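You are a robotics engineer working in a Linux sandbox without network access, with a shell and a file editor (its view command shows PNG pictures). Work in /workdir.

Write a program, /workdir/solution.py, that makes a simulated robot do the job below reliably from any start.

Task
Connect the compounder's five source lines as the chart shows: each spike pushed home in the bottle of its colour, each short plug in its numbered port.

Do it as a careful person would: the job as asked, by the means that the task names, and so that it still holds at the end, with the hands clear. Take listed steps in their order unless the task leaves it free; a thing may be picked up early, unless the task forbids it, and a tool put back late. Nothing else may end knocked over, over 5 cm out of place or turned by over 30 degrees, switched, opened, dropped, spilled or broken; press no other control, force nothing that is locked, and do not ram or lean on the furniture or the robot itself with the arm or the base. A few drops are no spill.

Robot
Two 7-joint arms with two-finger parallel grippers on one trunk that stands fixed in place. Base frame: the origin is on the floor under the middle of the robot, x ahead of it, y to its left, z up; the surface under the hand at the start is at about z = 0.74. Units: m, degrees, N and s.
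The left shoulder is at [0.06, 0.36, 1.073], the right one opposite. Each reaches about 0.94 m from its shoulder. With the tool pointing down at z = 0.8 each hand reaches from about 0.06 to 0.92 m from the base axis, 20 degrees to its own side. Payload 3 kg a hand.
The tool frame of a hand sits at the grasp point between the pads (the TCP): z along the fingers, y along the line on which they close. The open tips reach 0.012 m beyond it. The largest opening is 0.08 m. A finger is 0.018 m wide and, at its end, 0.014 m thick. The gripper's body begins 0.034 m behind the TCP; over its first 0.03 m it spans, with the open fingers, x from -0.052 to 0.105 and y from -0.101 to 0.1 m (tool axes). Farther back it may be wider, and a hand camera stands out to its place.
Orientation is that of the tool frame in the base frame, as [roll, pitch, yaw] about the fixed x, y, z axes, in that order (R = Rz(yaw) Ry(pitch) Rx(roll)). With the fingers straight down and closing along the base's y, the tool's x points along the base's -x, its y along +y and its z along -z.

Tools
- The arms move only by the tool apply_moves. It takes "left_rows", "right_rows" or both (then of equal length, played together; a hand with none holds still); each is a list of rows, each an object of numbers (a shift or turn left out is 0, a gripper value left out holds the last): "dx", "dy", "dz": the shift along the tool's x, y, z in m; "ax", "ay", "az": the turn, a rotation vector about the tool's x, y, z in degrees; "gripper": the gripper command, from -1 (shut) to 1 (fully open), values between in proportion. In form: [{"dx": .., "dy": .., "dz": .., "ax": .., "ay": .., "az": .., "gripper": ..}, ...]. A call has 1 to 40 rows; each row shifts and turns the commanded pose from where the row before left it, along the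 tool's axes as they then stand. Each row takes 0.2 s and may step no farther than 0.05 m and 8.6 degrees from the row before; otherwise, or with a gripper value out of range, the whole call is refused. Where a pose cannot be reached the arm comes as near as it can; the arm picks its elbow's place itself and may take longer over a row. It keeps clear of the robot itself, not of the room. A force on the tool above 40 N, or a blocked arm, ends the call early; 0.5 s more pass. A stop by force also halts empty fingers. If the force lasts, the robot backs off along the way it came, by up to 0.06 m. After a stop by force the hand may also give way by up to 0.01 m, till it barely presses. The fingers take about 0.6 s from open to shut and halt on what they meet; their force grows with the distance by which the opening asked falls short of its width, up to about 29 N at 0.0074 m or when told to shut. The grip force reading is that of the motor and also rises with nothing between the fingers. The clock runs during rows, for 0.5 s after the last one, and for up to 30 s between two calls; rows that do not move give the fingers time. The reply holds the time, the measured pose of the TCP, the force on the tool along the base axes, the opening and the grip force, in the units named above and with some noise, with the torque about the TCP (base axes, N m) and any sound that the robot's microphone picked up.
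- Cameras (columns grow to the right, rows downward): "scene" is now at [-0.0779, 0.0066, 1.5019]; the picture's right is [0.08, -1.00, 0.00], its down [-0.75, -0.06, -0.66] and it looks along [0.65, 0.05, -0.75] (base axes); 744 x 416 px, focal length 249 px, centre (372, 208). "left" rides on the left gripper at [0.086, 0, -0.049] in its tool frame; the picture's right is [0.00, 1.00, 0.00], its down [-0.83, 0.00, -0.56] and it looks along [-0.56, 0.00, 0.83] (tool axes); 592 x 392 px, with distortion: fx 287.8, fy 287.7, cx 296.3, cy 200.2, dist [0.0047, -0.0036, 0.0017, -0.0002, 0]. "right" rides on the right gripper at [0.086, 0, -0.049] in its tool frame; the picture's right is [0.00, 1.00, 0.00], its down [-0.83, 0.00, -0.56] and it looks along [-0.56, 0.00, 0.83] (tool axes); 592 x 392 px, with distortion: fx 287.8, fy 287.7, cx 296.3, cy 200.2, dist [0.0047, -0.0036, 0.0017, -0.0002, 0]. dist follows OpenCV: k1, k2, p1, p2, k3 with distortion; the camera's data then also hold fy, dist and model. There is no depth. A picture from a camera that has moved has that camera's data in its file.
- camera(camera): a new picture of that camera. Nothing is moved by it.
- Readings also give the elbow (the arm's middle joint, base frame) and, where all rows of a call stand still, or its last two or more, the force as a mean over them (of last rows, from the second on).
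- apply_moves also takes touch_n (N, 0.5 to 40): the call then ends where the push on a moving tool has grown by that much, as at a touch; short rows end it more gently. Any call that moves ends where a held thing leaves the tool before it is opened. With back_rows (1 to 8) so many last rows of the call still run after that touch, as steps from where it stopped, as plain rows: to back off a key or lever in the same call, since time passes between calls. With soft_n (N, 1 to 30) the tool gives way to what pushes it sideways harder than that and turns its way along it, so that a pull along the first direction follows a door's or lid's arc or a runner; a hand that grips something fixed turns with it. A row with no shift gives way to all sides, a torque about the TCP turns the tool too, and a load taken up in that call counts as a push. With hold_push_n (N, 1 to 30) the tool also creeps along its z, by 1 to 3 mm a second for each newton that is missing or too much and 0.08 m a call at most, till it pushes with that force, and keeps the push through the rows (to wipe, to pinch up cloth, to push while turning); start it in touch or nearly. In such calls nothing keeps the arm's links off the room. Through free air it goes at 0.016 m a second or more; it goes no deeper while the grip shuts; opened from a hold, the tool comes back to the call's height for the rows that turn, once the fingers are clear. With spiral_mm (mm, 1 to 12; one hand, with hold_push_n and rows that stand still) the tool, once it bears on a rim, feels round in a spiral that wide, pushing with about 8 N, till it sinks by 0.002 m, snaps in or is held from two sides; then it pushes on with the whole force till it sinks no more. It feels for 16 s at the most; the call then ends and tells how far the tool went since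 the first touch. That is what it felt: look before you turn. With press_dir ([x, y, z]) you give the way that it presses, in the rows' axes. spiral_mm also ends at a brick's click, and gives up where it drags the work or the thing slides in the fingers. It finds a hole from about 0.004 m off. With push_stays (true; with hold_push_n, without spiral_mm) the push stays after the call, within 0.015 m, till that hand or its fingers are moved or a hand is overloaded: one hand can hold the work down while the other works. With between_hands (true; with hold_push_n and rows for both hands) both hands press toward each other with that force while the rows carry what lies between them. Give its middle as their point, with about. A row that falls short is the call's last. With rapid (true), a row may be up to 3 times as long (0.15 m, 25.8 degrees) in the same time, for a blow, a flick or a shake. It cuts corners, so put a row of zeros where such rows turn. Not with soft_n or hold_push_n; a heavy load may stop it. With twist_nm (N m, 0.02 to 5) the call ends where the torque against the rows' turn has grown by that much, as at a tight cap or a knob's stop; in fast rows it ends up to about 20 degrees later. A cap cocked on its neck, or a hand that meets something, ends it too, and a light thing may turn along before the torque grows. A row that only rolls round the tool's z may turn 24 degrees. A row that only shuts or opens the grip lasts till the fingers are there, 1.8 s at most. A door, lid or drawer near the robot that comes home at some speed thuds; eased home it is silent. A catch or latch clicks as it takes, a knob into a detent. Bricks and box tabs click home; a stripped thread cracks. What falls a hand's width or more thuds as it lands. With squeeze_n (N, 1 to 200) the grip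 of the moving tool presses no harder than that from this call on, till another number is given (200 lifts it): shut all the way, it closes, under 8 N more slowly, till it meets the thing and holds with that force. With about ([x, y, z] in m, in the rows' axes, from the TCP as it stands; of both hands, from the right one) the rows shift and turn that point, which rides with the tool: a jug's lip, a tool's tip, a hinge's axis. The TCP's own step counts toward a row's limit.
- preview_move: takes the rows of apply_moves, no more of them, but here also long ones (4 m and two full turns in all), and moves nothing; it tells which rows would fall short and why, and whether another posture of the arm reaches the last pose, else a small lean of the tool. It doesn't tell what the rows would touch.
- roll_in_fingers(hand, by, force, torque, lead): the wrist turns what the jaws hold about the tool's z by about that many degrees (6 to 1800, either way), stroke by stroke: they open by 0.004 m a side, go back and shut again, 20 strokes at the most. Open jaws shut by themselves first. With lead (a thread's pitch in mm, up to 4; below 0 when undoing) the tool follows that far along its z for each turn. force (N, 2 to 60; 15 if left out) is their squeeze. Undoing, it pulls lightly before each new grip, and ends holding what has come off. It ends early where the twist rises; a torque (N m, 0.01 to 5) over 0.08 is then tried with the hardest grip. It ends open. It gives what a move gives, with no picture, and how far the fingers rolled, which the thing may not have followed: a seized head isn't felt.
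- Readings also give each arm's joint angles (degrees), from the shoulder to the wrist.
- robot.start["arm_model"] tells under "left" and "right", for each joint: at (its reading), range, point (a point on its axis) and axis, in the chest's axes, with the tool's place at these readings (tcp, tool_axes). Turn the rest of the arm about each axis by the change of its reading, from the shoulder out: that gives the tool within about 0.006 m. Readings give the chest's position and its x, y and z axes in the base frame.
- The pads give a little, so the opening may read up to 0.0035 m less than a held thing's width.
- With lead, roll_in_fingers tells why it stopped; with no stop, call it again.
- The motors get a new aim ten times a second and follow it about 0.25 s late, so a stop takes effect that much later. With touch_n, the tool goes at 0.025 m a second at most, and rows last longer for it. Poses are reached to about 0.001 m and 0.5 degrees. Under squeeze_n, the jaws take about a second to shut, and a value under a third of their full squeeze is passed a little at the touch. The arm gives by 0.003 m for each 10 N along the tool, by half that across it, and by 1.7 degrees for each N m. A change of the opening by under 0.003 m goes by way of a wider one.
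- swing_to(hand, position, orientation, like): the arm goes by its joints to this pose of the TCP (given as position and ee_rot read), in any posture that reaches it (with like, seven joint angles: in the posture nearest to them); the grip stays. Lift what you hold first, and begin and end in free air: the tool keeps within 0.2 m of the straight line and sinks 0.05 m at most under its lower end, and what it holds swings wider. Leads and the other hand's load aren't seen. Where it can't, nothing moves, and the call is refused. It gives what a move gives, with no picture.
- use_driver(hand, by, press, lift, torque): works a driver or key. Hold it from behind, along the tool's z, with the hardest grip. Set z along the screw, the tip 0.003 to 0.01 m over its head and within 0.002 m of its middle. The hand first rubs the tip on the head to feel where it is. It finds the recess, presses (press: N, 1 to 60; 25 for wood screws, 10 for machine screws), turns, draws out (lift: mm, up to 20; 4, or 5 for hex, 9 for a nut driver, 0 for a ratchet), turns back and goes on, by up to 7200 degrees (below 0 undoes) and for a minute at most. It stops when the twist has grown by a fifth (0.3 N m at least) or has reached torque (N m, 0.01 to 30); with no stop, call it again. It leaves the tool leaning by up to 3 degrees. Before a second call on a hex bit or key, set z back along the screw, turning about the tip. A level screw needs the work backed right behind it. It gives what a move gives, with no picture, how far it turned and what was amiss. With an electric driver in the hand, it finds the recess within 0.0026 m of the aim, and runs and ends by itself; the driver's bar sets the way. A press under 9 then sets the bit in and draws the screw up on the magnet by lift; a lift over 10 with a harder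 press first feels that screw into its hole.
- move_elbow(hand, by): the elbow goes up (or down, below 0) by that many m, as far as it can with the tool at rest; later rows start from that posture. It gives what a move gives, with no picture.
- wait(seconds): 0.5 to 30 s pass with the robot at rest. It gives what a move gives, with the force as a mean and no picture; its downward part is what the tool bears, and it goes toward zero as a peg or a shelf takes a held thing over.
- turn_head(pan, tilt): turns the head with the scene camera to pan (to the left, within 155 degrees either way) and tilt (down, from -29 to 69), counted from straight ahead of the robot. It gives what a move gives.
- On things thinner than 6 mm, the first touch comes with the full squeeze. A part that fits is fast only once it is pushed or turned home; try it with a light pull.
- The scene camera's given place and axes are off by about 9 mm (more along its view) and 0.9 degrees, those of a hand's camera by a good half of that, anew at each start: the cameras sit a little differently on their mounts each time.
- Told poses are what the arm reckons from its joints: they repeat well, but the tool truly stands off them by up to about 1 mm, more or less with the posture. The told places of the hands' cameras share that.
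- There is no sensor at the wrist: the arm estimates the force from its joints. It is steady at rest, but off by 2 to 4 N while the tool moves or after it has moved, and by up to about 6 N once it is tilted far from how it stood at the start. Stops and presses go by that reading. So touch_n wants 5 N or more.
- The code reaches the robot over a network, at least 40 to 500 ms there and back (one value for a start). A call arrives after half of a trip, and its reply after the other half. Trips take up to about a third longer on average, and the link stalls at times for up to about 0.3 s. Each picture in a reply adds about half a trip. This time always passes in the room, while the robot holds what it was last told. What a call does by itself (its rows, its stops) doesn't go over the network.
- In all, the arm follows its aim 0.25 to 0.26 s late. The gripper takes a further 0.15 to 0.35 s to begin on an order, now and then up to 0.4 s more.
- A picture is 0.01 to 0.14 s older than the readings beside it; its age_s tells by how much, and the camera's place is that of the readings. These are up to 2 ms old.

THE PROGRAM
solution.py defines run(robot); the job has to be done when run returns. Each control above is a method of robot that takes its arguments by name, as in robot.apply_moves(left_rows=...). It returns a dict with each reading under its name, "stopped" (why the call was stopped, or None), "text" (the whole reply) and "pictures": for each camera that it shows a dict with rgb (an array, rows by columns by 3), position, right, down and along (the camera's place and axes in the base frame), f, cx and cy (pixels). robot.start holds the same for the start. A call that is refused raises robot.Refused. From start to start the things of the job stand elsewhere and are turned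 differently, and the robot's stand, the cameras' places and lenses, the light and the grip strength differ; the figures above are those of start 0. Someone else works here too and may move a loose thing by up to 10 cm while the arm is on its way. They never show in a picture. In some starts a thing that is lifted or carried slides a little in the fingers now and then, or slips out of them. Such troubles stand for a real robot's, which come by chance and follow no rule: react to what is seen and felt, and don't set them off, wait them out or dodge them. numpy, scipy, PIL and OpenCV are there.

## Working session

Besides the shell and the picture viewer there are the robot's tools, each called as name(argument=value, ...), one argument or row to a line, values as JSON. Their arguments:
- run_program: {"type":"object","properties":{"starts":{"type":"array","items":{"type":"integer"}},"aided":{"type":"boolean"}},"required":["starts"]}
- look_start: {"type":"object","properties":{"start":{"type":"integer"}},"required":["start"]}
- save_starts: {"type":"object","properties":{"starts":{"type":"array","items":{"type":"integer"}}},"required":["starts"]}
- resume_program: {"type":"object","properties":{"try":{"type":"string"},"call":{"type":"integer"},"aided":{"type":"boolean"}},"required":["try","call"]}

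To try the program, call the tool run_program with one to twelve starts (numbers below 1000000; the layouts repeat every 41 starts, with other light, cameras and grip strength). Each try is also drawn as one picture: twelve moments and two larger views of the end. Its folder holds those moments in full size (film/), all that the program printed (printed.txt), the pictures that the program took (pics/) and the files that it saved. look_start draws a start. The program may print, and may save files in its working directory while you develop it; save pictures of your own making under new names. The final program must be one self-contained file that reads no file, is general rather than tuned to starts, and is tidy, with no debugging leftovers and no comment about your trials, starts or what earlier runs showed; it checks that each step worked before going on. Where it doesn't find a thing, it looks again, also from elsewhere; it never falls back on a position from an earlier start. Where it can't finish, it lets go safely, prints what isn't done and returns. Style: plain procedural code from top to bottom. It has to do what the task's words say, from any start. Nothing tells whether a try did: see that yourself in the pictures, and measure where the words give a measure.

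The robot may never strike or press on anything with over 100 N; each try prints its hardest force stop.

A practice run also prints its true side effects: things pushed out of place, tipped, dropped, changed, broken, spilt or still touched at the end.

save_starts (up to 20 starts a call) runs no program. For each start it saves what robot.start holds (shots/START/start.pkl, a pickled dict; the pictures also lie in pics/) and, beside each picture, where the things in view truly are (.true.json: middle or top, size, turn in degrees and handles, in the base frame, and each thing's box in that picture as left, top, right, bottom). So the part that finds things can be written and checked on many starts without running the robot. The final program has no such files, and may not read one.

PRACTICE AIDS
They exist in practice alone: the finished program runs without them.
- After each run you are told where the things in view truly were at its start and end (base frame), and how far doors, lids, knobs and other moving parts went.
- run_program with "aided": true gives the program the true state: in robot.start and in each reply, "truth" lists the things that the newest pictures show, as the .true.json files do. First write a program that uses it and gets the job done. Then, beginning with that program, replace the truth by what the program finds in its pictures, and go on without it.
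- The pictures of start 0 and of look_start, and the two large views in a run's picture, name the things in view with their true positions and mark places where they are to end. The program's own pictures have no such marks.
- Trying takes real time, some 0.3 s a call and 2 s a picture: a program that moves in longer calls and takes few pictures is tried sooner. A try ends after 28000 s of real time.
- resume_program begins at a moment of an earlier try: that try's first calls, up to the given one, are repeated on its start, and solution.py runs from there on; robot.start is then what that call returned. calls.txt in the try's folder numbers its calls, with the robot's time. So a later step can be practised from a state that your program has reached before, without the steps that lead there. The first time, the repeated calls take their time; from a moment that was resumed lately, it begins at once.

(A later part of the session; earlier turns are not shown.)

View /workdir/v/a.png

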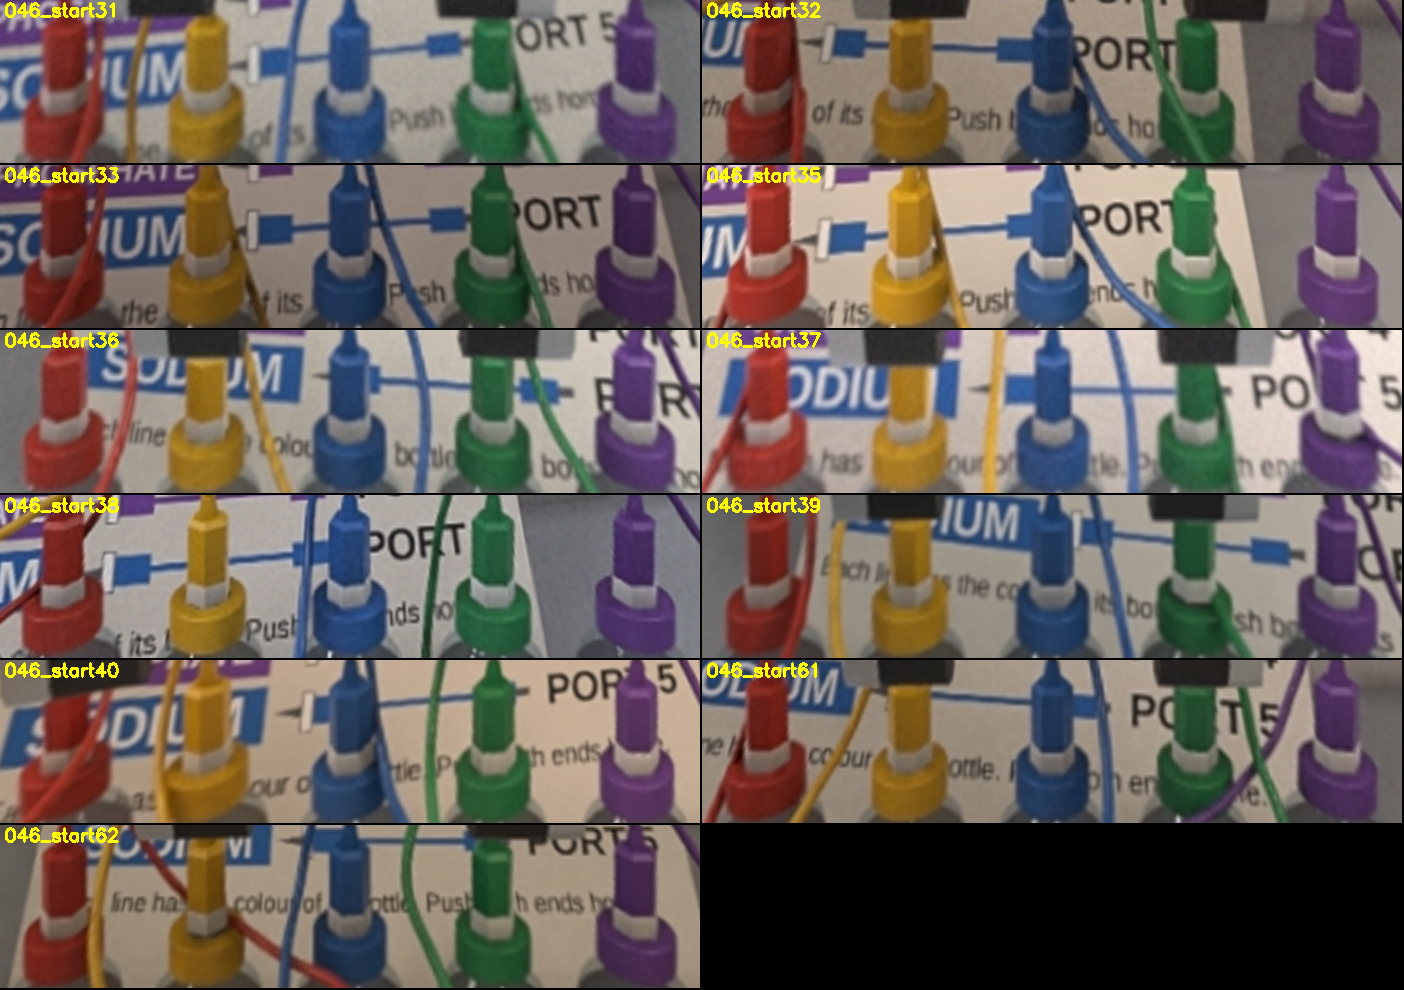

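```bash
cd /workdir; wc -l src/*.py; cat src/a_base.py src/b_arm.py
```

```text
  151 src/a_base.py
  234 src/b_arm.py
  308 src/c_unit.py
  228 src/d_map.py
  341 src/e_plan.py
  297 src/f_work.py
  149 src/z_main.py
 1708 total
"""Connect the compounder's five source lines as its chart shows.

The program finds the compounder, reads the chart and the bottle caps, and
calibrates both hand cameras on the ports. It seats all plugs first, laying
each spike end out on the free table, and then seats the spikes.
"""
import warnings
from contextlib import suppress

import cv2
import numpy as np
from scipy import ndimage
from scipy.optimize import least_squares
from scipy.sparse.csgraph import dijkstra, minimum_spanning_tree
from scipy.spatial import cKDTree
from scipy.spatial.distance import cdist
from scipy.spatial.transform import Rotation

HANDS = ("left", "right")
OTHER = {"left": "right", "right": "left"}
SIDE = {"left": 1, "right": -1}
UP = np.array([0.0, 0.0, 1.0])
TABLE = 0.74
FINGERTIP = 0.012           # how far the tips reach beyond the TCP
BACK = 0.78                 # from this x on stand the leaning charts
BOX_DROP = 0.042            # how far the box on a hand's body is from the TCP, away from the camera

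# Heights of the TCP.
GRASP_Z = TABLE + FINGERTIP + 0.002
LOOK_Z = TABLE + 0.125      # for the last look before a grasp
HOVER_Z = TABLE + 0.22      # clears the bottles
TRAVEL_Z = TABLE + 0.32     # clears everything on the table
CARRY_Z = TABLE + 0.48      # a line that is held by its plug hangs free
PORT_VIEW = 0.06            # how far above a port's height the hand stops to look at it

# Joint angles, about, of an arm in front of the compounder with its fingers level and down.
LEVEL_POSTURE = np.array([60.0, 60.0, -40.0, 95.0, -125.0, 43.0, 0.0])
DOWN_POSTURE = np.array([20.0, 0.0, 10.0, 120.0, 0.0, 50.0, 30.0])

# The compounder, measured from the middle of its front face.
PITCH = 0.057
PORT_Z = TABLE + 0.031
HOUSING_Z = TABLE + 0.062
CAP_Z = TABLE + 0.126
BOTTLE_DEPTH = 0.124
HOUSING_DEPTH = 0.09
UNIT_DEPTH = 0.16
UNIT_HALF_WIDTH = 0.15
SLOTS = np.arange(2, -3, -1) * PITCH        # ports and bottles, from left to right
PRINT_CELL = 0.00075        # of the view of the housing's top

# The lines. A connector's place is the middle of its coloured body.
LINE = 0.5
BODY = 0.027
CHAMFER = 0.0015            # of the body's edges
BROW = {"plug": 0.0055, "spike": 0.005}     # how far the edge of the body's front face is from its axis
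FLANK = 0.0225              # how long the shaded side of a spike's body looks
AXIS_Z = {"plug": TABLE + 0.0065, "spike": TABLE + 0.0075}
WIDTH = {"plug": 0.015, "spike": 0.017}
TIP = {"plug": 0.0215, "spike": 0.0395}     # how far the pin's tip is ahead of the place
HOME = {"plug": 0.0124, "spike": 0.019}     # how far the place is from the face or the cap when home
GRIP_BACK = {"plug": 0.003, "spike": 0.0}   # how far behind the place the fingers hold it
HELD_WIDTH = {"plug": (0.0095, 0.0165), "spike": (0.0115, 0.0185), "cable": (0.001, 0.009), "line": (0.001, 0.05)}
PUSH = {"plug": 18.0, "spike": 22.0}
HUES = {"red": 30.0, "yellow": 75.0, "green": 162.0, "blue": 247.0, "purple": 310.0}

# The map of the table: rows run along x, columns along y.
CELL = 0.002
MAP_ORIGIN = np.array([0.1, -0.9])
MAP_SHAPE = (500, 900)

state = {}


class Setback(Exception):
    """A step did not work out; the caller tidies up and tries again."""


# ---------------------------------------------------------------- geometry

def toward(yaw):
    """Level unit vector(s) for heading(s) in degrees."""
    angle = np.radians(yaw)
    return np.stack([np.cos(angle), np.sin(angle), np.zeros_like(angle)], -1)


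def bearing(vector):
    return np.degrees(np.arctan2(vector[..., 1], vector[..., 0]))


def at_height(point, z):
    return np.asarray(point) * [1.0, 1.0, 0.0] + np.asarray(z)[..., None] * UP


def level_distance(first, second):
    return np.linalg.norm((first - second)[..., :2], axis=-1)


def angle_between(first, second):
    return np.abs((first - second + 180.0) % 360.0 - 180.0)


def tool(yaw, tilt=0.0):
    """Tool axes with the fingers down, leaning by tilt toward yaw, and the camera trailing."""
    angles = np.stack(np.broadcast_arrays(yaw, 180.0 - np.asarray(tilt)), -1)
    return Rotation.from_euler("ZY", angles, degrees=True).as_matrix()


def level_tool(yaw):
    """Tool axes with the fingers level toward yaw and the camera on top."""
    return tool(yaw + 180.0, -90.0)


def in_base(frame, ahead, left, z):
    """Point(s) so far ahead and to the left of a frame on the table, which is (x, y, yaw)."""
    x, y, yaw = frame
    cos, sin = np.cos(np.radians(yaw)), np.sin(np.radians(yaw))
    return np.stack(np.broadcast_arrays(x + ahead * cos - left * sin, y + ahead * sin + left * cos, z), -1)


def in_frame(frame, points):
    """How far points lie ahead and to the left of a frame on the table."""
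    x, y, yaw = frame
    cos, sin = np.cos(np.radians(yaw)), np.sin(np.radians(yaw))
    dx, dy = points[..., 0] - x, points[..., 1] - y
    return dx * cos + dy * sin, dy * cos - dx * sin


def frames(points, yaws):
    """A column of frames, to be used with a row of offsets or points."""
    return points[:, :1], points[:, 1:2], yaws[:, None]


def on_unit(depth, side, z):
    """Point(s) so far behind the compounder's face and to the left of its middle."""
    return in_base(state["unit"], depth, side, z)


def gap_to_unit(points):
    depth, side = in_frame(state["unit"], points)
    return np.hypot(np.maximum(np.abs(depth - UNIT_DEPTH / 2) - UNIT_DEPTH / 2, 0.0),
                    np.maximum(np.abs(side) - UNIT_HALF_WIDTH, 0.0))


def port_of(colour, before=0.0):
    return on_unit(-before, SLOTS[state["chart"].index(colour)], PORT_Z)


def cap_of(colour):
    return on_unit(BOTTLE_DEPTH, SLOTS[state["bottles"].index(colour)], CAP_Z)


# ---------------------------------------------------------------- arm model

def forward(hand, angles):
    """TCP, tool axes, joint points and joint axes for each row of joint angles."""
    model = state["model"][hand]
    turn = np.tile(state["chest_axes"], (len(angles), 1, 1))
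    shift = np.tile(state["chest"], (len(angles), 1))
    points, axes = [], []
    for i in range(7):
        axis, point = np.array(model["axis"][i]), np.array(model["point"][i])
        points.append(turn @ point + shift)
        axes.append(turn @ axis)
        joint = Rotation.from_rotvec(np.outer(angles[:, i] - model["at"][i], axis), degrees=True).as_matrix()
        shift = shift + np.einsum("nij,nj->ni", turn, point - joint @ point)
        turn = turn @ joint
    return (turn @ np.array(model["tcp"]) + shift, turn @ np.array(model["tool_axes"]).T,
            np.stack(points, 1), np.stack(axes, 1))


def inverse(hand, position, orientation, seeds):
    """Joint angles near each seed, and their room to the joint limits (below 0: no solution)."""
    low, high = np.array(state["model"][hand]["range"]).T
    angles = np.clip(np.atleast_2d(seeds).astype(float), low, high)
    for _ in range(25):
        tcp, axes, points, joint_axes = forward(hand, angles)
        twist = Rotation.from_matrix(orientation @ axes.transpose(0, 2, 1)).as_rotvec()
        error = np.hstack([position - tcp, 0.3 * twist])
        jacobian = np.concatenate([np.cross(joint_axes, tcp[:, None] - points), 0.3 * joint_axes], 2)
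        damped = jacobian.transpose(0, 2, 1) @ jacobian + 1e-4 * np.eye(6)
        change = (jacobian @ np.linalg.solve(damped, error[..., None]))[..., 0]
        change *= np.minimum(1.0, 0.4 / (np.abs(change).max(1, keepdims=True) + 1e-9))
        angles = np.clip(angles + np.degrees(change), low, high)
    solved = (np.linalg.norm(error, axis=1) < 5e-4) & (points[:, 3, 2] > TABLE + 0.28)
    return angles, np.where(solved, np.minimum(angles - low, high - angles).min(1), -1.0)


def shoulder(hand):
    return state["chest"] + [0.06, 0.36 * SIDE[hand], 0.0]


def shoulder_bearing(hand, position):
    return bearing(position - shoulder(hand))


def wrist_turn(hand, position, yaw):
    """Reading of the last joint, about, for a hand that points down with this heading."""
    turn = SIDE[hand] * (yaw - shoulder_bearing(hand, position))
    return (turn + 225.0) % 360.0 - 225.0


def downward_posture(hand, positions, yaws, tilt=0.0):
    """Elbow-up joint angles for downward poses, and their room to the joint limits."""
    positions = np.atleast_2d(positions)
    yaws = np.broadcast_to(yaws, len(positions))
    seeds = np.tile([0.0, 20.0, 0.0, 100.0, 0.0, 55.0, 0.0], (len(positions), 1))
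    seeds[:, 0] = -SIDE[hand] * shoulder_bearing(hand, positions)
    seeds[:, 6] = wrist_turn(hand, positions, yaws)
    return inverse(hand, positions, tool(yaws, tilt), seeds)


def within_reach(hand, positions, yaws, spare=0.0, spare_turn=0.0):
    """Whether a hand that points down reaches poses with ease, clear of the other arm, and with so much to spare."""
    stretch = np.hypot(level_distance(positions, shoulder(hand)) - 0.088, positions[..., 2] + 0.207 - shoulder(hand)[2])
    return ((np.abs(stretch - 0.494) < 0.222 - spare)
            & (level_distance(positions, shoulder(OTHER[hand])) > 0.26 + spare)
            & (np.abs(wrist_turn(hand, positions, yaws) + 45.0) < 154.0 - spare_turn))


# ---------------------------------------------------------------- moving

def listen(reply):
    state["sounds"] += [line for line in reply.get("text", "").splitlines() if line.startswith("heard")]


def keep(reply):
    """Note a reply's readings and sounds."""
    state["reading"] = reply
    listen(reply)
    return reply


def heard(word, since):
    return any(word in line for line in state["sounds"][since:])


def pose(hand):
    reading = state["reading"]
    return (np.array(reading[hand + "_position"]),
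            Rotation.from_euler("xyz", reading[hand + "_ee_rot"], degrees=True).as_matrix())


def heading(hand):
    """The way in which a connector points that a downward hand holds."""
    return bearing(pose(hand)[1][:, 1]) - 90.0


def opening(hand):
    return state["reading"][hand + "_opening"]


def joints(hand):
    return np.array(state["reading"][hand + "_joint angles"])


def send(hand, rows, **options):
    return keep(state["robot"].apply_moves(**{hand + "_rows": rows}, **options))


def gripper_value(width):
    return float(np.clip(width / 0.04 - 1.0, -1.0, 1.0))


def grip(hand, width):
    """Open or close the fingers. True if nothing stopped the hand."""
    return not send(hand, [{"gripper": gripper_value(width)}])["stopped"]


def follow(hand, positions, orientations, width=None, **options):
    """Go through these poses, a row each. True if nothing stopped the hand."""
    position, orientation = pose(hand)
    rows = []
    for next_position, next_orientation in zip(positions, orientations):
        shift = orientation.T @ (next_position - position)
        turn = Rotation.from_matrix(orientation.T @ next_orientation).as_rotvec(degrees=True)
        rows.append(dict(zip(("dx", "dy", "dz", "ax", "ay", "az"), map(float, (*shift, *turn)))))
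        position, orientation = next_position, next_orientation
    if width is not None:
        rows[0]["gripper"] = gripper_value(width)
    return not any(send(hand, rows[i:i + 40], **options)["stopped"] for i in range(0, len(rows), 40))


def slide(hand, goal, orientation=None, step=0.02, width=None, **options):
    """Go straight to a pose by the shortest turn. True if nothing stopped the hand."""
    position, now = pose(hand)
    turn = np.zeros(3) if orientation is None else Rotation.from_matrix(now.T @ orientation).as_rotvec()
    count = int(max(np.linalg.norm(goal - position) / step, np.degrees(np.linalg.norm(turn)) / 7.0)) + 1
    shares = np.arange(1, count + 1)[:, None] / count
    return follow(hand, position + shares * (goal - position),
                  now @ Rotation.from_rotvec(shares * turn).as_matrix(), width, **options)


def check_arrival(hand, unstopped, goal, tolerance=0.012):
    if not unstopped:
        raise Setback(f"the {hand} hand was stopped on its way")
    if np.linalg.norm(pose(hand)[0] - goal) > tolerance:
        raise Setback(f"the {hand} hand fell short of its goal")


def move(hand, goal, orientation=None, step=0.02, width=None):
    check_arrival(hand, slide(hand, goal, orientation, step, width), goal)


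def travel(hand, points, yaws, tilt=0.0, step=0.045, ramp=1, width=None):
    """Take a downward hand through points with these headings, turning the way that the wrist has room for.

    The speed builds up and dies down over ramp rows, which keeps a hanging line from swinging.
    """
    position, now = pose(hand)
    yaw_now = heading(hand)
    tilt_now = np.degrees(np.arctan2(now[:, 2] @ toward(yaw_now), -now[2, 2]))
    roll = Rotation.from_matrix(tool(yaw_now, tilt_now).T @ now).as_rotvec()
    path = np.vstack([position, points])
    expected = (SIDE[hand] * np.diff(np.r_[joints(hand)[6], wrist_turn(hand, path[1:], yaws)])
                + np.diff(shoulder_bearing(hand, path)))
    swings = expected + (np.diff(np.r_[yaw_now, yaws]) - expected + 180.0) % 360.0 - 180.0
    lean = np.hypot(tilt - tilt_now, np.degrees(np.linalg.norm(roll))) / len(swings)
    rows = np.maximum(np.linalg.norm(np.diff(path, axis=0), axis=1) / step, np.hypot(swings, lean) / 7.0) + 1e-6
    count = int(rows.sum()) + 1
    shares = np.cumsum(np.convolve(np.ones(count), np.ones(ramp))) / (count * ramp)
    marks = np.r_[0.0, np.cumsum(rows)] / rows.sum()
    x, y, z, swing, share = (np.interp(shares, marks, values) for values in
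                             (*path.T, np.r_[0.0, np.cumsum(swings)], np.linspace(0.0, 1.0, len(path))))
    orientations = (tool(yaw_now + swing, tilt_now + share * (tilt - tilt_now))
                    @ Rotation.from_rotvec(np.outer(1.0 - share, roll)).as_matrix())
    check_arrival(hand, follow(hand, np.stack([x, y, z], 1), orientations, width), path[-1])


def fly(hand, goal, yaw, **options):
    travel(hand, goal[None], np.array([yaw]), **options)


def rise(hand, z, step=0.04):
    """Go straight up to a height, as far as the arm reaches."""
    position = pose(hand)[0]
    if position[2] < z - 0.005:
        slide(hand, at_height(position, z), step=step)


def change_posture(hand, goal, orientation, angles, stages=1):
    """Swing the arm to a pose in the given posture; more stages keep the TCP nearer the straight line."""
    start, start_angles = pose(hand)[0], joints(hand)
    for share in np.arange(1, stages + 1) / stages:
        position = start + share * (goal - start)
        like = start_angles + share * (angles - start_angles)
        axes = orientation if share == 1 else forward(hand, like[None])[1][0]
        like = inverse(hand, position, axes, like)[0][0]
        with warnings.catch_warnings():
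            warnings.simplefilter("ignore")         # a level hand is a gimbal lock of these angles
            euler = Rotation.from_matrix(axes).as_euler("xyz", degrees=True)
        reply = keep(state["robot"].swing_to(hand=hand, position=position.tolist(),
                                             orientation=euler.tolist(), like=like.tolist()))
        check_arrival(hand, not reply["stopped"], position)


def elbow_drift(hand):
    """How far the upper arm has rolled; it wanders as the rows go by."""
    return abs(joints(hand)[2])


def lift_elbow(hand, stages=2):
    """Bring the elbow back above a hand that points down, if it has wandered and the robot's body leaves room."""
    if elbow_drift(hand) > 30.0:
        position, yaw = pose(hand)[0], heading(hand)
        with suppress(state["robot"].Refused):
            change_posture(hand, position, tool(yaw), downward_posture(hand, position, yaw)[0][0], stages)


def park(hand):
    """Put a hand out of the way at its own side."""
    place = np.array([0.44, 0.74 * SIDE[hand], TRAVEL_Z + 0.04])
    if np.linalg.norm(pose(hand)[0] - place) > 0.02:
        rise(hand, TRAVEL_Z)
        fly(hand, place, 30.0 * SIDE[hand])
    lift_elbow(hand, stages=1)


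def use(hand):
    """Go on with this hand: park the other, and take the compounder to be where this one measured it."""
    park(OTHER[hand])
    if elbow_drift(hand) > 60.0:
        park(hand)
    state["hand"] = hand
    state["unit"] = state["units"].get(hand, state["unit"])
```

```bash
cd /workdir; cat src/c_unit.py src/d_map.py
```

```text
# ---------------------------------------------------------------- pictures

def take(camera):
    """A new picture, with its colours balanced on its greys."""
    reply = state["robot"].camera(camera=camera)
    listen(reply)
    return balanced(dict(reply["pictures"][camera], camera=camera))


def balanced(shot):
    image = np.asarray(shot["rgb"], np.float32)
    pixels = image[::4, ::4].reshape(-1, 3)
    pixels = pixels[pixels.mean(1) > 40.0]
    grey = np.median(pixels, 0)
    for _ in range(2):
        scaled = pixels / grey
        tint = np.ptp(scaled, axis=1) / scaled.mean(1)
        grey = np.median(pixels[tint <= np.median(tint)], 0)
    return dict(shot, image=image / grey)


def camera_pose(shot, mount=None):
    """Place and axes (right, down, along as columns) of the camera, corrected for how it sits on its mount."""
    mount = state["mount"][shot["camera"]] if mount is None else mount
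    axes = np.array([shot["right"], shot["down"], shot["along"]]).T
    return np.array(shot["position"]) + axes @ mount[:3], axes @ Rotation.from_rotvec(mount[3:]).as_matrix()


def project(shot, points, mount=None):
    """Pixels (column, row) of points in the base frame."""
    place, axes = camera_pose(shot, mount)
    local = (points - place) @ axes
    depth = np.maximum(local[..., 2], 1e-3)
    x, y = np.clip(local[..., 0] / depth, -3.0, 3.0), np.clip(local[..., 1] / depth, -3.0, 3.0)
    k1, k2, p1, p2, k3 = shot.get("dist", [0.0] * 5)
    r2 = np.minimum(x * x + y * y, 2.0)
    gain = 1.0 + r2 * (k1 + r2 * (k2 + r2 * k3))
    return np.stack([shot["f"] * (x * gain + 2 * p1 * x * y + p2 * (r2 + 2 * x * x)) + shot["cx"],
                     shot.get("fy", shot["f"]) * (y * gain + p1 * (r2 + 2 * y * y) + 2 * p2 * x * y) + shot["cy"]], -1)


def sample(image, pixels, outside=0.0):
    """Values of an image at an array of pixels (rows by columns by 2)."""
    return cv2.remap(image, pixels.astype(np.float32), None, cv2.INTER_LINEAR,
                     borderMode=cv2.BORDER_CONSTANT, borderValue=(outside,) * 4)


def chroma(image):
    """Strength and hue (degrees) of the colour of each pixel."""
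    red, green, blue = np.moveaxis(image, -1, 0)
    light = image.mean(-1) + 0.15
    a, b = (red - green) * 0.866 / light, ((red + green) / 2 - blue) / light
    return np.hypot(a, b), np.degrees(np.arctan2(b, a))


def colour_maps(image, narrower_than=None):
    """For each colour of the lines, how strongly each pixel has it; on request only in narrow things."""
    strength, hue = chroma(image)
    if narrower_than:
        strength = cv2.morphologyEx(strength, cv2.MORPH_TOPHAT, np.ones((narrower_than,) * 2, np.uint8))
    nearest = np.argmin([angle_between(hue, own) for own in HUES.values()], 0)
    return {colour: np.where(nearest == i, strength, 0.0).astype(np.float32) for i, colour in enumerate(HUES)}


# ---------------------------------------------------------------- compounder and chart

def search_unit(shot, xs, ys, yaws):
    """The pose on this grid where a picture looks most like the compounder, and how much."""
    light = np.log(cv2.GaussianBlur(shot["image"].mean(2), (0, 0), 0.8) + 0.05)
    strength = cv2.GaussianBlur(chroma(shot["image"])[0], (0, 0), 1.5)
    gaps = np.array([-2.45, -1.5, -0.5, 0.5, 1.5, 2.45]) * PITCH
    x, y = (grid.reshape(-1, 1) for grid in np.meshgrid(xs, ys))
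    best = (-np.inf, None)
    for yaw in yaws:
        def at(image, depth, side, z):
            return sample(image, project(shot, in_base((x, y, yaw), depth, side, z)), -1.0)
        face = np.maximum(at(light, 0.0, gaps, PORT_Z - 0.016), at(light, 0.0, gaps, PORT_Z + 0.016))
        dark = face.mean(1)
        top = at(light, 0.014, gaps, HOUSING_Z) - face
        table = at(light, -0.02, gaps, TABLE) - face
        ends = at(light, 0.0, np.array([-1.0, 1.0]) * (UNIT_HALF_WIDTH + 0.03), PORT_Z - 0.016).min(1) - dark
        rings = (at(light, 0.0, SLOTS + 0.006, PORT_Z) + at(light, 0.0, SLOTS - 0.006, PORT_Z)).mean(1) / 2 - dark
        bottles = np.minimum(at(strength, BOTTLE_DEPTH - 0.014, SLOTS, CAP_Z - 0.006), 0.5).mean(1)
        score = (np.minimum(top, 1.5).mean(1) + np.minimum(top.min(1), 1.0) + np.minimum(table, 1.0).mean(1)
                 + np.minimum(ends, 0.7) + 2.0 * np.minimum(rings, 1.0) + 2.0 * bottles)
        i = score.argmax()
        if score[i] > best[0]:
            best = (score[i], np.array([x[i, 0], y[i, 0], yaw]))
    return best


def find_ports(shot, search):
    """Pixels of the ports whose bright rings show within search of their places, by their number in the row."""
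    cell, rim = 0.00025, 0.0115

    def grid(half):
        steps = np.arange(-round(half / cell), round(half / cell) + 1) * cell
        return np.meshgrid(steps, steps)
    radius = np.hypot(*grid(rim))
    ring = cv2.GaussianBlur(((radius > 0.0027) & (radius < 0.01)).astype(np.float32), (0, 0), 2.5)
    across, up = grid(rim + search)
    found = {}
    for number, side in enumerate(SLOTS):
        patch = sample(shot["image"].mean(2), project(shot, on_unit(0.0, side + across, PORT_Z + up)))
        match = cv2.matchTemplate(patch, ring, cv2.TM_CCOEFF_NORMED)
        _, score, _, (i, j) = cv2.minMaxLoc(match)
        if score > 0.75 and 0 < min(i, j) and max(i, j) < len(match) - 1:
            found[number] = project(shot, on_unit(0.0, side + i * cell - search, PORT_Z + j * cell - search))
    return found


def colour_at(shot, colour, points):
    """How strongly a picture shows a colour at an array of points (rows by columns by 3)."""
    return colour_maps(sample(shot["image"], project(shot, points)))[colour]


def shows_seated(shot, colour, kind):
    """Whether a picture from the front shows a connector's body where it is when home."""
    if kind == "plug":
        axis = port_of(colour, np.array([0.003, 0.005, 0.007]))
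    else:
        axis = cap_of(colour) + np.array([[0.013], [0.017], [0.021]]) * UP
    across = np.array([[-0.005], [0.0], [0.005]]) * toward(state["unit"][2] + 90.0)
    return colour_at(shot, colour, axis[:, None] + across).mean() > 0.12


def shows_face(shot):
    """Whether a picture shows the compounder's face where it is thought to be, by a port or a seated plug."""
    plugs = [end for end in state["seated"] if end[1] == "plug"]
    return bool(find_ports(shot, 0.004)) or any(shows_seated(shot, *end) for end in plugs)


def depth_in_hand(shot, colour, kind):
    """How far beyond the TCP a held connector's axis lies, by the front edge of its body; it may have slid."""
    position, orientation = pose(shot["camera"])
    depth, across = np.meshgrid(np.arange(0.0, 0.02, 0.00025), [-0.002, 0.0, 0.002])
    edge = np.broadcast_arrays(CHAMFER - GRIP_BACK[kind] - BODY / 2, across, depth - BROW[kind])
    strength = colour_at(shot, colour, position + np.stack(edge, -1) @ orientation.T).mean(0)
    if strength.max() < 0.06:
        raise Setback(f"the {colour} {kind} does not show in the fingers")
    stretches = ndimage.label(strength > 0.3 * strength.max())[0]
    return depth[0, (stretches == stretches[strength.argmax()]).argmax()]


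def pivot_in_hand(shot, colour, depth):
    """By how many degrees a held spike's tip has swung toward the hand, by where its body's shaded side ends."""
    position, orientation = pose(shot["camera"])
    pivots, across = np.meshgrid(np.arange(-25.0, 45.0, 0.5), np.linspace(-0.002, 0.002, 5))
    along, deeper, _ = np.moveaxis(FLANK * toward(pivots), -1, 0)
    edge = np.stack([CHAMFER - BODY / 2 + along, across, depth - BROW["spike"] + deeper], -1)
    image = sample(shot["image"], project(shot, position + edge @ orientation.T))
    brightening = ndimage.gaussian_filter1d(np.log(image.max(2).mean(0) + 0.02), 3.0, order=1)
    strength = colour_maps(image)[colour].min(0)
    on_body = ndimage.minimum_filter1d(strength, 9) > 0.5 * np.median(strength)
    return pivots[0, (brightening * on_body).argmax()]


def spike_tip_depth(hand, colour):
    """How far beyond the TCP the tip of a held spike lies, if that is still fit to be pushed in."""
    shot = take(hand)
    depth = depth_in_hand(shot, colour, "spike")
    pivot = pivot_in_hand(shot, colour, depth)
    if not -22.0 < pivot < 11.0:
        raise Setback(f"the {colour} spike has turned in the fingers")
    return depth - (TIP["spike"] - BODY / 2) * np.sin(np.radians(max(pivot, 0.0)))


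def look_at(hand, target, distance, yaw, tilt, width=None):
    """Point a hand's camera at a target from that distance and take a picture."""
    offset, along = state["lens"][hand]
    fly(hand, target - tool(yaw, tilt) @ (distance * along + offset), yaw, tilt=tilt, width=width)
    return take(hand)


def read_chart(shot):
    """Colours of the chart's rows from the top down, which is from port 1 on; None if they aren't clear."""
    cell = 0.002
    x, y, _ = on_unit(0.22, 0.0, 0.0)
    side, z = np.meshgrid(np.arange(0.3, -0.3, -cell), np.arange(TABLE + 0.4, TABLE + 0.04, -cell))
    maps = colour_maps(sample(shot["image"], project(shot, in_base((x, y, 0.0), 0.0, side, z))))
    labels = {}
    for colour, strength in maps.items():
        block = cv2.GaussianBlur(cv2.blur(np.clip(strength - 0.1, 0.0, 0.3), (55, 13)), (0, 0), 1.5)
        if block.max() < 0.07:
            return None
        labels[colour] = np.array(np.unravel_index(block.argmax(), block.shape)) * cell
    order = sorted(labels, key=lambda colour: labels[colour][0])
    down, across = np.diff([labels[colour] for colour in order], axis=0).T
    stacked = down.min() > 0.6 * down.max() > 0.008 and np.abs(across).max() < 0.03
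    return order if stacked else None


def find_unit_and_chart():
    """Roughly place the compounder and read the chart, with the head or else with a hand's camera."""
    def views():
        yield take("scene")
        for pan in (0.0, 12.0, -12.0):
            keep(state["robot"].turn_head(pan=pan, tilt=45.0))
            yield take("scene")
        for hand in HANDS:
            yield look_at(hand, np.array([0.75, 0.05 * SIDE[hand], CAP_Z]), 0.45, 0.0, 20.0)
            park(hand)
    for shot in views():
        score, state["unit"] = search_unit(shot, np.arange(0.4, 0.85, 0.006), np.arange(-0.35, 0.35, 0.006),
                                           np.arange(-32.0, 33.0, 4.0))
        chart = read_chart(shot) if score > 4.3 else None
        if chart:
            return chart
    raise Setback("the compounder and its chart were not found")


def place_unit(shot):
    """Update the compounder's rough pose from a hand's picture. False if it doesn't show there."""
    unit = state["unit"]
    for span, steps, angle in ((0.1, 67, 6.0), (0.004, 9, 1.5)):
        shifts = np.linspace(-span, span, steps)
        score, unit = search_unit(shot, unit[0] + shifts, unit[1] + shifts, unit[2] + np.linspace(-angle, angle, 7))
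    if score > 4.0:
        state["unit"] = unit
    return score > 4.0


def fit_mount(hand, sightings):
    """Fit a camera's mount and the compounder's pose to pictures of the ports; gives the misfit in pixels."""
    def misfit(values):
        errors = [project(shot, in_base(values[6:], 0.0, SLOTS[list(pixels)], PORT_Z), values[:6])
                  - list(pixels.values()) for shot, pixels in sightings if pixels]
        return np.concatenate([np.vstack(errors).ravel(), values[:3] / 0.015, values[3:6] / 0.025])
    fit = least_squares(misfit, np.r_[state["mount"][hand], state["unit"]], loss="soft_l1",
                        x_scale=[0.001] * 8 + [0.1])
    state["mount"][hand], state["unit"] = fit.x[:6], fit.x[6:]
    return np.sqrt(np.mean(fit.fun ** 2))


def calibrate(hand):
    """Find how a hand's camera sits, and exactly where the compounder is. Gives the pictures taken."""
    use(hand)
    sightings = []
    views = [(0.0, 5.0, 0.28, 0.0), (-40.0, 10.0, 0.21, 0.0), (0.0, 24.0, 0.18, 0.0), (40.0, 10.0, 0.21, 0.0),
             (0.0, 24.0, 0.2, 0.08), (-25.0, 10.0, 0.24, 0.0), (25.0, 10.0, 0.24, 0.0), (0.0, 15.0, 0.22, 0.0)]
    for turn, tilt, distance, aim_above in views:
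        shot = look_at(hand, on_unit(0.0, 0.0, PORT_Z + aim_above), distance, state["unit"][2] + turn, tilt)
        pixels = find_ports(shot, 0.018) if sightings or place_unit(shot) else {}
        if len(pixels) >= 3:
            sightings.append((shot, pixels))
            fit_mount(hand, sightings)
        if len(sightings) >= 5:
            sightings = [(shot, find_ports(shot, 0.004)) for shot, _ in sightings]
            if sum(len(pixels) for _, pixels in sightings) >= 15 and fit_mount(hand, sightings) < 1.0:
                state["units"][hand] = state["unit"]
                state["print"][hand] = housing_print(sightings[0][0], state["unit"], 0.0)
                return [shot for shot, _ in sightings]
    raise Setback(f"the {hand} camera could not be calibrated on the ports")


def housing_print(shot, unit, margin, cell=PRINT_CELL):
    """The dark print on the housing's top, and a margin round it, as seen from above if the compounder stands so."""
    depth, side = ((np.arange(round((span + 2 * margin) / cell)) + 0.5) * cell - margin for span in (0.075, 0.282))
    patch = sample(shot["image"], project(shot, in_base(unit, depth[:, None] + 0.0045, side - 0.141, HOUSING_Z)))
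    light = cv2.GaussianBlur(patch.max(2), (0, 0), 0.001 / cell)
    paper = cv2.morphologyEx(light, cv2.MORPH_CLOSE, np.ones((round(0.014 / cell) * 2 + 1,) * 2, np.uint8))
    ink = np.clip(1.0 - light / (paper + 0.01) - 0.1, 0.0, 0.5)
    return np.where((paper > 0.9) & (chroma(patch)[0] < 0.15), ink, 0.0).astype(np.float32)


def match_housing(shot, unit, margin, turns, cell):
    """How well the housing's print fits a picture at best, and the pose near unit at which it does."""
    scale = PRINT_CELL / cell
    known = cv2.resize(state["print"][shot["camera"]], None, fx=scale, fy=scale, interpolation=cv2.INTER_AREA)
    best = (0.0, unit)
    for turn in turns:
        turned = unit + [0.0, 0.0, turn]
        patch = housing_print(shot, turned, margin, cell)
        patch[::8, ::8] += 0.02         # keeps the score low where there is no print at all
        _, score, _, (i, j) = cv2.minMaxLoc(cv2.matchTemplate(patch, known, cv2.TM_CCOEFF_NORMED))
        if score > best[0]:
            best = (score, in_base(turned, j * cell - margin, i * cell - margin, turned[2]))
    return best


def find_housing(shot):
    """The compounder's pose by the print on its top; None if a picture doesn't show all of that."""
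    fine = (0.006, np.linspace(-2.0, 2.0, 9), PRINT_CELL)
    score, unit = match_housing(shot, state["unit"], *fine)
    if score < 0.75:
        rough = match_housing(shot, state["unit"], 0.12, np.arange(-30.0, 31.0, 2.5), 0.003)[1]
        score, unit = max((score, unit), match_housing(shot, rough, *fine), key=lambda match: match[0])
    corners = project(shot, in_base(unit, *np.meshgrid([0.01, 0.07], SLOTS[[0, -1]]), HOUSING_Z))
    return unit if score > 0.55 and np.all((corners > 0) & (corners < shot["image"].shape[1::-1])) else None


def front_view(hand, distance=0.3, turn=0.0):
    """A picture that shows the ports, the housing's top and the caps."""
    return look_at(hand, on_unit(0.07, 0.0, HOUSING_Z + 0.02), distance, state["unit"][2] + turn, 10.0)


def read_bottles(shots):
    """Colours of the bottles from left to right, by their caps and labels."""
    side = SLOTS[:, None] + np.tile([-0.006, 0.0, 0.006], 2)
    points = on_unit(BOTTLE_DEPTH - np.repeat([0.013, 0.021], 3), side, CAP_Z - np.repeat([0.005, 0.04], 3))
    votes = sum(np.array([strength.sum(1) for strength in colour_maps(sample(shot["image"], project(shot, points)))
                         .values()]) for shot in shots)
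    bottles = [list(HUES)[i] for i in votes.argmax(0)]
    if len(set(bottles)) < len(HUES):
        raise Setback("the bottles' colours could not be told apart")
    return bottles



# ---------------------------------------------------------------- map of the table

def new_map():
    x, y = np.meshgrid(np.arange(MAP_SHAPE[0]), np.arange(MAP_SHAPE[1]), indexing="ij")
    state.update(
        cells=np.stack([MAP_ORIGIN[0] + x * CELL, MAP_ORIGIN[1] + y * CELL, np.full(MAP_SHAPE, TABLE + 0.003)], -1),
        coloured={colour: np.zeros(MAP_SHAPE, bool) for colour in HUES},
        marked=np.ones(MAP_SHAPE, bool),        # anything but bare table, and all that has not been seen
        tall=np.full(MAP_SHAPE, np.nan),        # 1 where all views agree on a dark thing as high as a hand's body
        on_table=np.ones(MAP_SHAPE, bool), shots=[], lines={})


def on_map(layer, points):
    """Values of a map layer at points; the map's border stands for all beyond it."""
    cells = np.clip(np.rint((points[..., :2] - MAP_ORIGIN) / CELL).astype(int), 0, np.subtract(MAP_SHAPE, 1))
    return layer[cells[..., 0], cells[..., 1]]


def distance_to(mask):
    return cv2.distanceTransform((~mask).astype(np.uint8), cv2.DIST_L2, cv2.DIST_MASK_5) * CELL


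def broad(mask, cells):
    """The parts of a mask that are at least so many cells wide."""
    return cv2.morphologyEx(mask.astype(np.uint8), cv2.MORPH_OPEN, np.ones((cells, cells), np.uint8)) > 0


def table_in_view(hand, shot):
    """1 for the pixels that may show the table, 0 for those of the fingers and the compounder."""
    free = np.zeros(shot["image"].shape[:2], np.float32)
    free[3:-3, 3:-3] = 1.0
    position, orientation = pose(hand)
    gap = opening(hand) / 2 - 0.004
    tips = np.array([[0.011, side, FINGERTIP + 0.002] for side in (-gap, gap)])
    (first, row), (last, _) = project(shot, position + tips @ orientation.T).astype(int)
    free[row:, :first] = free[row:, last:] = 0.0
    for depths, half_width, top in (((-0.001, HOUSING_DEPTH), UNIT_HALF_WIDTH, HOUSING_Z),
                                    ((HOUSING_DEPTH, UNIT_DEPTH - 0.01), UNIT_HALF_WIDTH - 0.01, CAP_Z + 0.003)):
        corners = on_unit(*np.meshgrid(depths, [-half_width, half_width], [TABLE, top])).reshape(-1, 3)
        cv2.fillConvexPoly(free, cv2.convexHull(np.rint(project(shot, corners)).astype(np.int32)), 0.0)
    return free


def absorb(hand, shot):
    """Enter what the picture that a hand has just taken shows of the table into the map."""
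    def in_view(points):
        pixels, offsets = project(shot, points), points - camera_pose(shot)[0]
        steep = np.hypot(offsets[..., 0], offsets[..., 1]) < -1.4 * offsets[..., 2]
        return pixels, steep & (sample(table_in_view(hand, shot), pixels) > 0.99)
    pixels, seen = in_view(state["cells"])
    smooth = cv2.GaussianBlur(shot["image"], (0, 0), 0.7)
    for colour, strength in colour_maps(sample(smooth, pixels), narrower_than=15).items():
        coloured = strength > np.maximum(0.12, 0.45 * cv2.dilate(strength, np.ones((5, 5), np.uint8)))
        state["coloured"][colour][seen] = coloured[seen]
    light = np.log(cv2.GaussianBlur(shot["image"].mean(2), (0, 0), 1.4) + 0.05)
    marked = (np.hypot(*np.gradient(light)) > 0.04) | (chroma(cv2.blur(smooth, (3, 3)))[0] > 0.09)
    state["marked"][seen] = (sample(marked.astype(np.float32), pixels) > 0.5)[seen]
    state["shots"] = [dict(shot, margin=distance_to(~seen))] + state["shots"][:11]
    pixels, seen = in_view(state["cells"] + 0.055 * UP)
    dark = cv2.erode(sample(smooth.max(2), pixels, 1.0), np.ones((3, 3), np.uint8)) < 0.58
    state["tall"][seen] = np.fmin(state["tall"], dark)[seen]


def find_table_edge():
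    """Fit the table's near edge to the first marks on the way from the free table to the robot."""
    x, y = state["cells"][..., 0], state["cells"][..., 1]
    columns = np.abs(y[0]) < 0.4
    edge = np.where(state["marked"] & (x < 0.36), x, 0.0).max(0)[columns]
    fit = least_squares(lambda line: line[0] + line[1] * y[0, columns] - edge, [np.median(edge), 0.0],
                        loss="cauchy", f_scale=0.004)
    state["on_table"] = x > fit.x[0] + fit.x[1] * y + 0.012


def follow_cable(points):
    """Distance along a cable for each of its points, and the middles of the gaps in it."""
    distances = cdist(points, points)
    links = minimum_spanning_tree(distances).toarray()
    graph = np.where(distances < 0.0065, distances, links)
    end = dijkstra(graph, directed=False, indices=0).argmax()
    first, second = np.nonzero(links > 0.003)
    return dijkstra(graph, directed=False, indices=end), (points[first] + points[second]) / 2


def fit_connector(shot, colour, near):
    """Kind, place and heading of a connector that lies near a point of a picture, or None."""
    cell, half = 0.0005, 0.05
    steps = np.arange(-half, half, cell)
    dx, dy = np.meshgrid(steps, steps)
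    origin = at_height(near, AXIS_Z["spike"])
    patch = sample(shot["image"], project(shot, origin + np.stack([dx, dy, 0.0 * dx], -1)))
    strength = cv2.GaussianBlur(colour_maps(patch)[colour], (0, 0), 1.2)
    strength = np.minimum(strength, 0.8 * np.percentile(strength[80:120, 80:120], 75))

    def values(image, poses, ahead, left):
        points = in_base(frames(poses, poses[:, 2]), ahead.ravel(), left.ravel(), 0.0)
        return sample(image, (points[..., :2] + half) / cell)
    ahead, left = np.meshgrid(np.arange(-0.028, 0.021, 0.001), np.arange(-0.012, 0.0121, 0.001))
    half_width = np.select([ahead > BODY / 2, ahead > -BODY / 2, ahead > -BODY / 2 - 0.008], [-1.0, 0.008, 0.0035], 0.002)
    template = cv2.GaussianBlur(np.clip((half_width - np.abs(left)) / 0.001 + 0.5, 0.0, 1.0), (0, 0), 0.8).ravel()
    template = (template - template.mean()) / np.linalg.norm(template - template.mean())
    best = np.zeros(3)
    for shift, turn, turns in ((0.005, 172.5, 24), (0.002, 9.0, 7), (0.0007, 3.0, 7)):
        shifts = np.linspace(-shift, shift, 5)
        poses = best + np.stack(np.meshgrid(shifts, shifts, np.linspace(-turn, turn, turns)), -1).reshape(-1, 3)
        found = values(strength, poses, ahead, left)
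        found -= found.mean(1, keepdims=True)
        scores = found @ template / (np.linalg.norm(found, axis=1) + 1e-6)
        best = poses[scores.argmax()]
    if scores.max() < 0.85:
        return None

    def brightness(aheads, lefts):
        return values(patch.min(2), best[None], *np.meshgrid(aheads, lefts)).reshape(len(lefts), -1)
    flange = np.median(brightness([0.0165, 0.018, 0.0195], np.linspace(-0.007, 0.007, 29)), 0)
    pin = brightness(np.linspace(0.026, 0.034, 5), np.linspace(-0.004, 0.004, 17)).max(0)
    table = brightness([0.02, 0.025, 0.03, 0.035], [-0.013, 0.013])
    white = (np.median(flange) + np.median(pin)) / 2 / np.median(table)
    return "spike" if white > 1.11 else "plug", origin + [best[0], best[1], 0.0], best[2]


def make_out_ends(colour, line):
    """Note where a line is thick, and the connectors that can be made out there."""
    bulk = cv2.GaussianBlur(line["mask"].astype(np.float32), (0, 0), 2.7)[line["mask"]]
    while bulk.max() > 0.62 and len(line["thick"]) < 4:
        near = line["points"][bulk.argmax()]
        bulk[level_distance(line["points"], near) < 0.019] = 0.0
        line["thick"].append(near)
        shot = next((shot for shot in state["shots"] if on_map(shot["margin"], near) > 0.03), None)
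        connector = shot and fit_connector(shot, colour, near)
        if connector:
            line["ends"].setdefault(connector[0], connector[1:])


def trace(colour):
    """The thin thing of a colour on the map that is most like a line, or None.

    Of a line that hangs from its bottle, only a short piece may lie on the table.
    """
    mask, anchor = state["coloured"][colour] & state["on_table"], anchor_of(colour)
    if anchor is not None:
        mask &= np.linalg.norm(state["cells"] - anchor, axis=2) < LINE
    hidden = (gap_to_unit(state["cells"]) < 0.012) & (anchor is None)
    bridged = distance_to(mask) < np.select([hidden, state["marked"]], [0.07, 0.022], 0.008)
    groups = cv2.connectedComponents(bridged.astype(np.uint8))[1]
    shortest = 0.04 if (colour, "spike") in state["seated"] else 0.12
    lines = []
    for group, size in enumerate(np.bincount(groups[mask])):
        cells = mask & (groups == group) if 2.0 * shortest / CELL < size < 2200 else None
        if cells is not None and state["cells"][cells][:, 0].min() < BACK + 0.04:
            along, gaps = follow_cable(state["cells"][cells])
            if along.max() > max(shortest, size * CELL ** 2 / 0.02):
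                lines.append(dict(mask=cells, points=state["cells"][cells], along=along, gaps=gaps, thick=[], ends={}))
                make_out_ends(colour, lines[-1])
    return max(lines, key=lambda line: line["along"].max() + 0.15 * bool(line["ends"]), default=None)


def reach_of(line, exact=False):
    """The cells in which a line, its shadow or the white part of its spike may leave marks."""
    cells = distance_to(line["mask"]) < 0.015
    known = line["ends"].values() if exact else []
    for place, yaw in known:
        ahead, left = in_frame((*place[:2], yaw), state["cells"])
        cells |= np.hypot(ahead - np.clip(ahead, 0.0, TIP["spike"]), left) < 0.02
    for near in line["thick"]:
        if all(level_distance(place, near) > 0.02 for place, _ in known):
            cells |= level_distance(state["cells"], near) < 0.05
    return cells


def read_map():
    """Trace the lines on the map; all other marks are obstacles."""
    state["lines"] = {colour: line for colour in HUES if (line := trace(colour))}
    obstacles = state["marked"] & state["on_table"]
    for line in state["lines"].values():
        obstacles &= ~reach_of(line, exact=True)
    state["edge_room"] = distance_to(~state["on_table"])
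    tall = broad((state["tall"] == 1.0) & (state["edge_room"] > 0.05) & (gap_to_unit(state["cells"]) > 0.07), 9)
    obstacles = broad(obstacles, 2) | tall
    depth, side = in_frame(state["unit"], state["cells"])
    obstacles[(depth > -0.016) & (depth < UNIT_DEPTH + 0.016) & (np.abs(side) < UNIT_HALF_WIDTH + 0.016)] = False
    obstacles |= np.logical_or.accumulate(obstacles & (state["cells"][..., 0] > BACK), 0)
    obstacles |= (depth > 0.0) & (depth < HOUSING_DEPTH) & (np.abs(side) < UNIT_HALF_WIDTH)
    obstacles |= np.hypot(depth - BOTTLE_DEPTH, side - np.clip(side, SLOTS[-1], SLOTS[0])) < PITCH / 2
    state["room"], state["tall_room"] = distance_to(obstacles), distance_to(tall)


def forget(colour):
    """Take a line off the map, as it is about to move."""
    line = state["lines"].pop(colour, None)
    if line:
        state["marked"] &= ~reach_of(line)
        state["coloured"][colour] &= ~reach_of(line)


def survey(hand, target):
    """Look down on a part of the table and bring the map up to date."""
    offset, along = state["lens"][hand]
    tilts = np.arange(-30.0, 16.0, 5.0)
    places = target - tool(0.0, tilts) @ (0.4 * along + offset)
    if level_distance(target, shoulder(hand)) > 0.72:
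        hand = "left" if target[1] > 0.0 else "right"
    usable = downward_posture(hand, places, 0.0, tilts)[1] > 10.0
    use(hand)
    rise(hand, HOVER_Z)
    absorb(hand, look_at(hand, target, 0.4, 0.0, tilts[usable.argmax()], width=0.08))
    read_map()


def survey_round(colour):
    """Fill in the map round a line's connectors, where the fingers have hidden it so far."""
    line = state["lines"][colour]
    x, y, _ = np.mean(line["thick"] or line["points"], 0)
    for ahead in (0.0, 0.08):
        survey(HANDS[int(y < 0.0)], np.array([min(x + ahead, 0.88), y, TABLE]))


def survey_side(hand):
    """Look at the table beside the compounder and in front of it, on a hand's own side."""
    middle = state["unit"][1]
    survey(hand, np.array([0.68, middle + 0.31 * SIDE[hand], TABLE]))
    survey(hand, np.array([0.38, middle + 0.22 * SIDE[hand], TABLE]))


def survey_table():
    for hand in sorted(HANDS, key=lambda hand: hand != state["hand"]):
        survey_side(hand)
```

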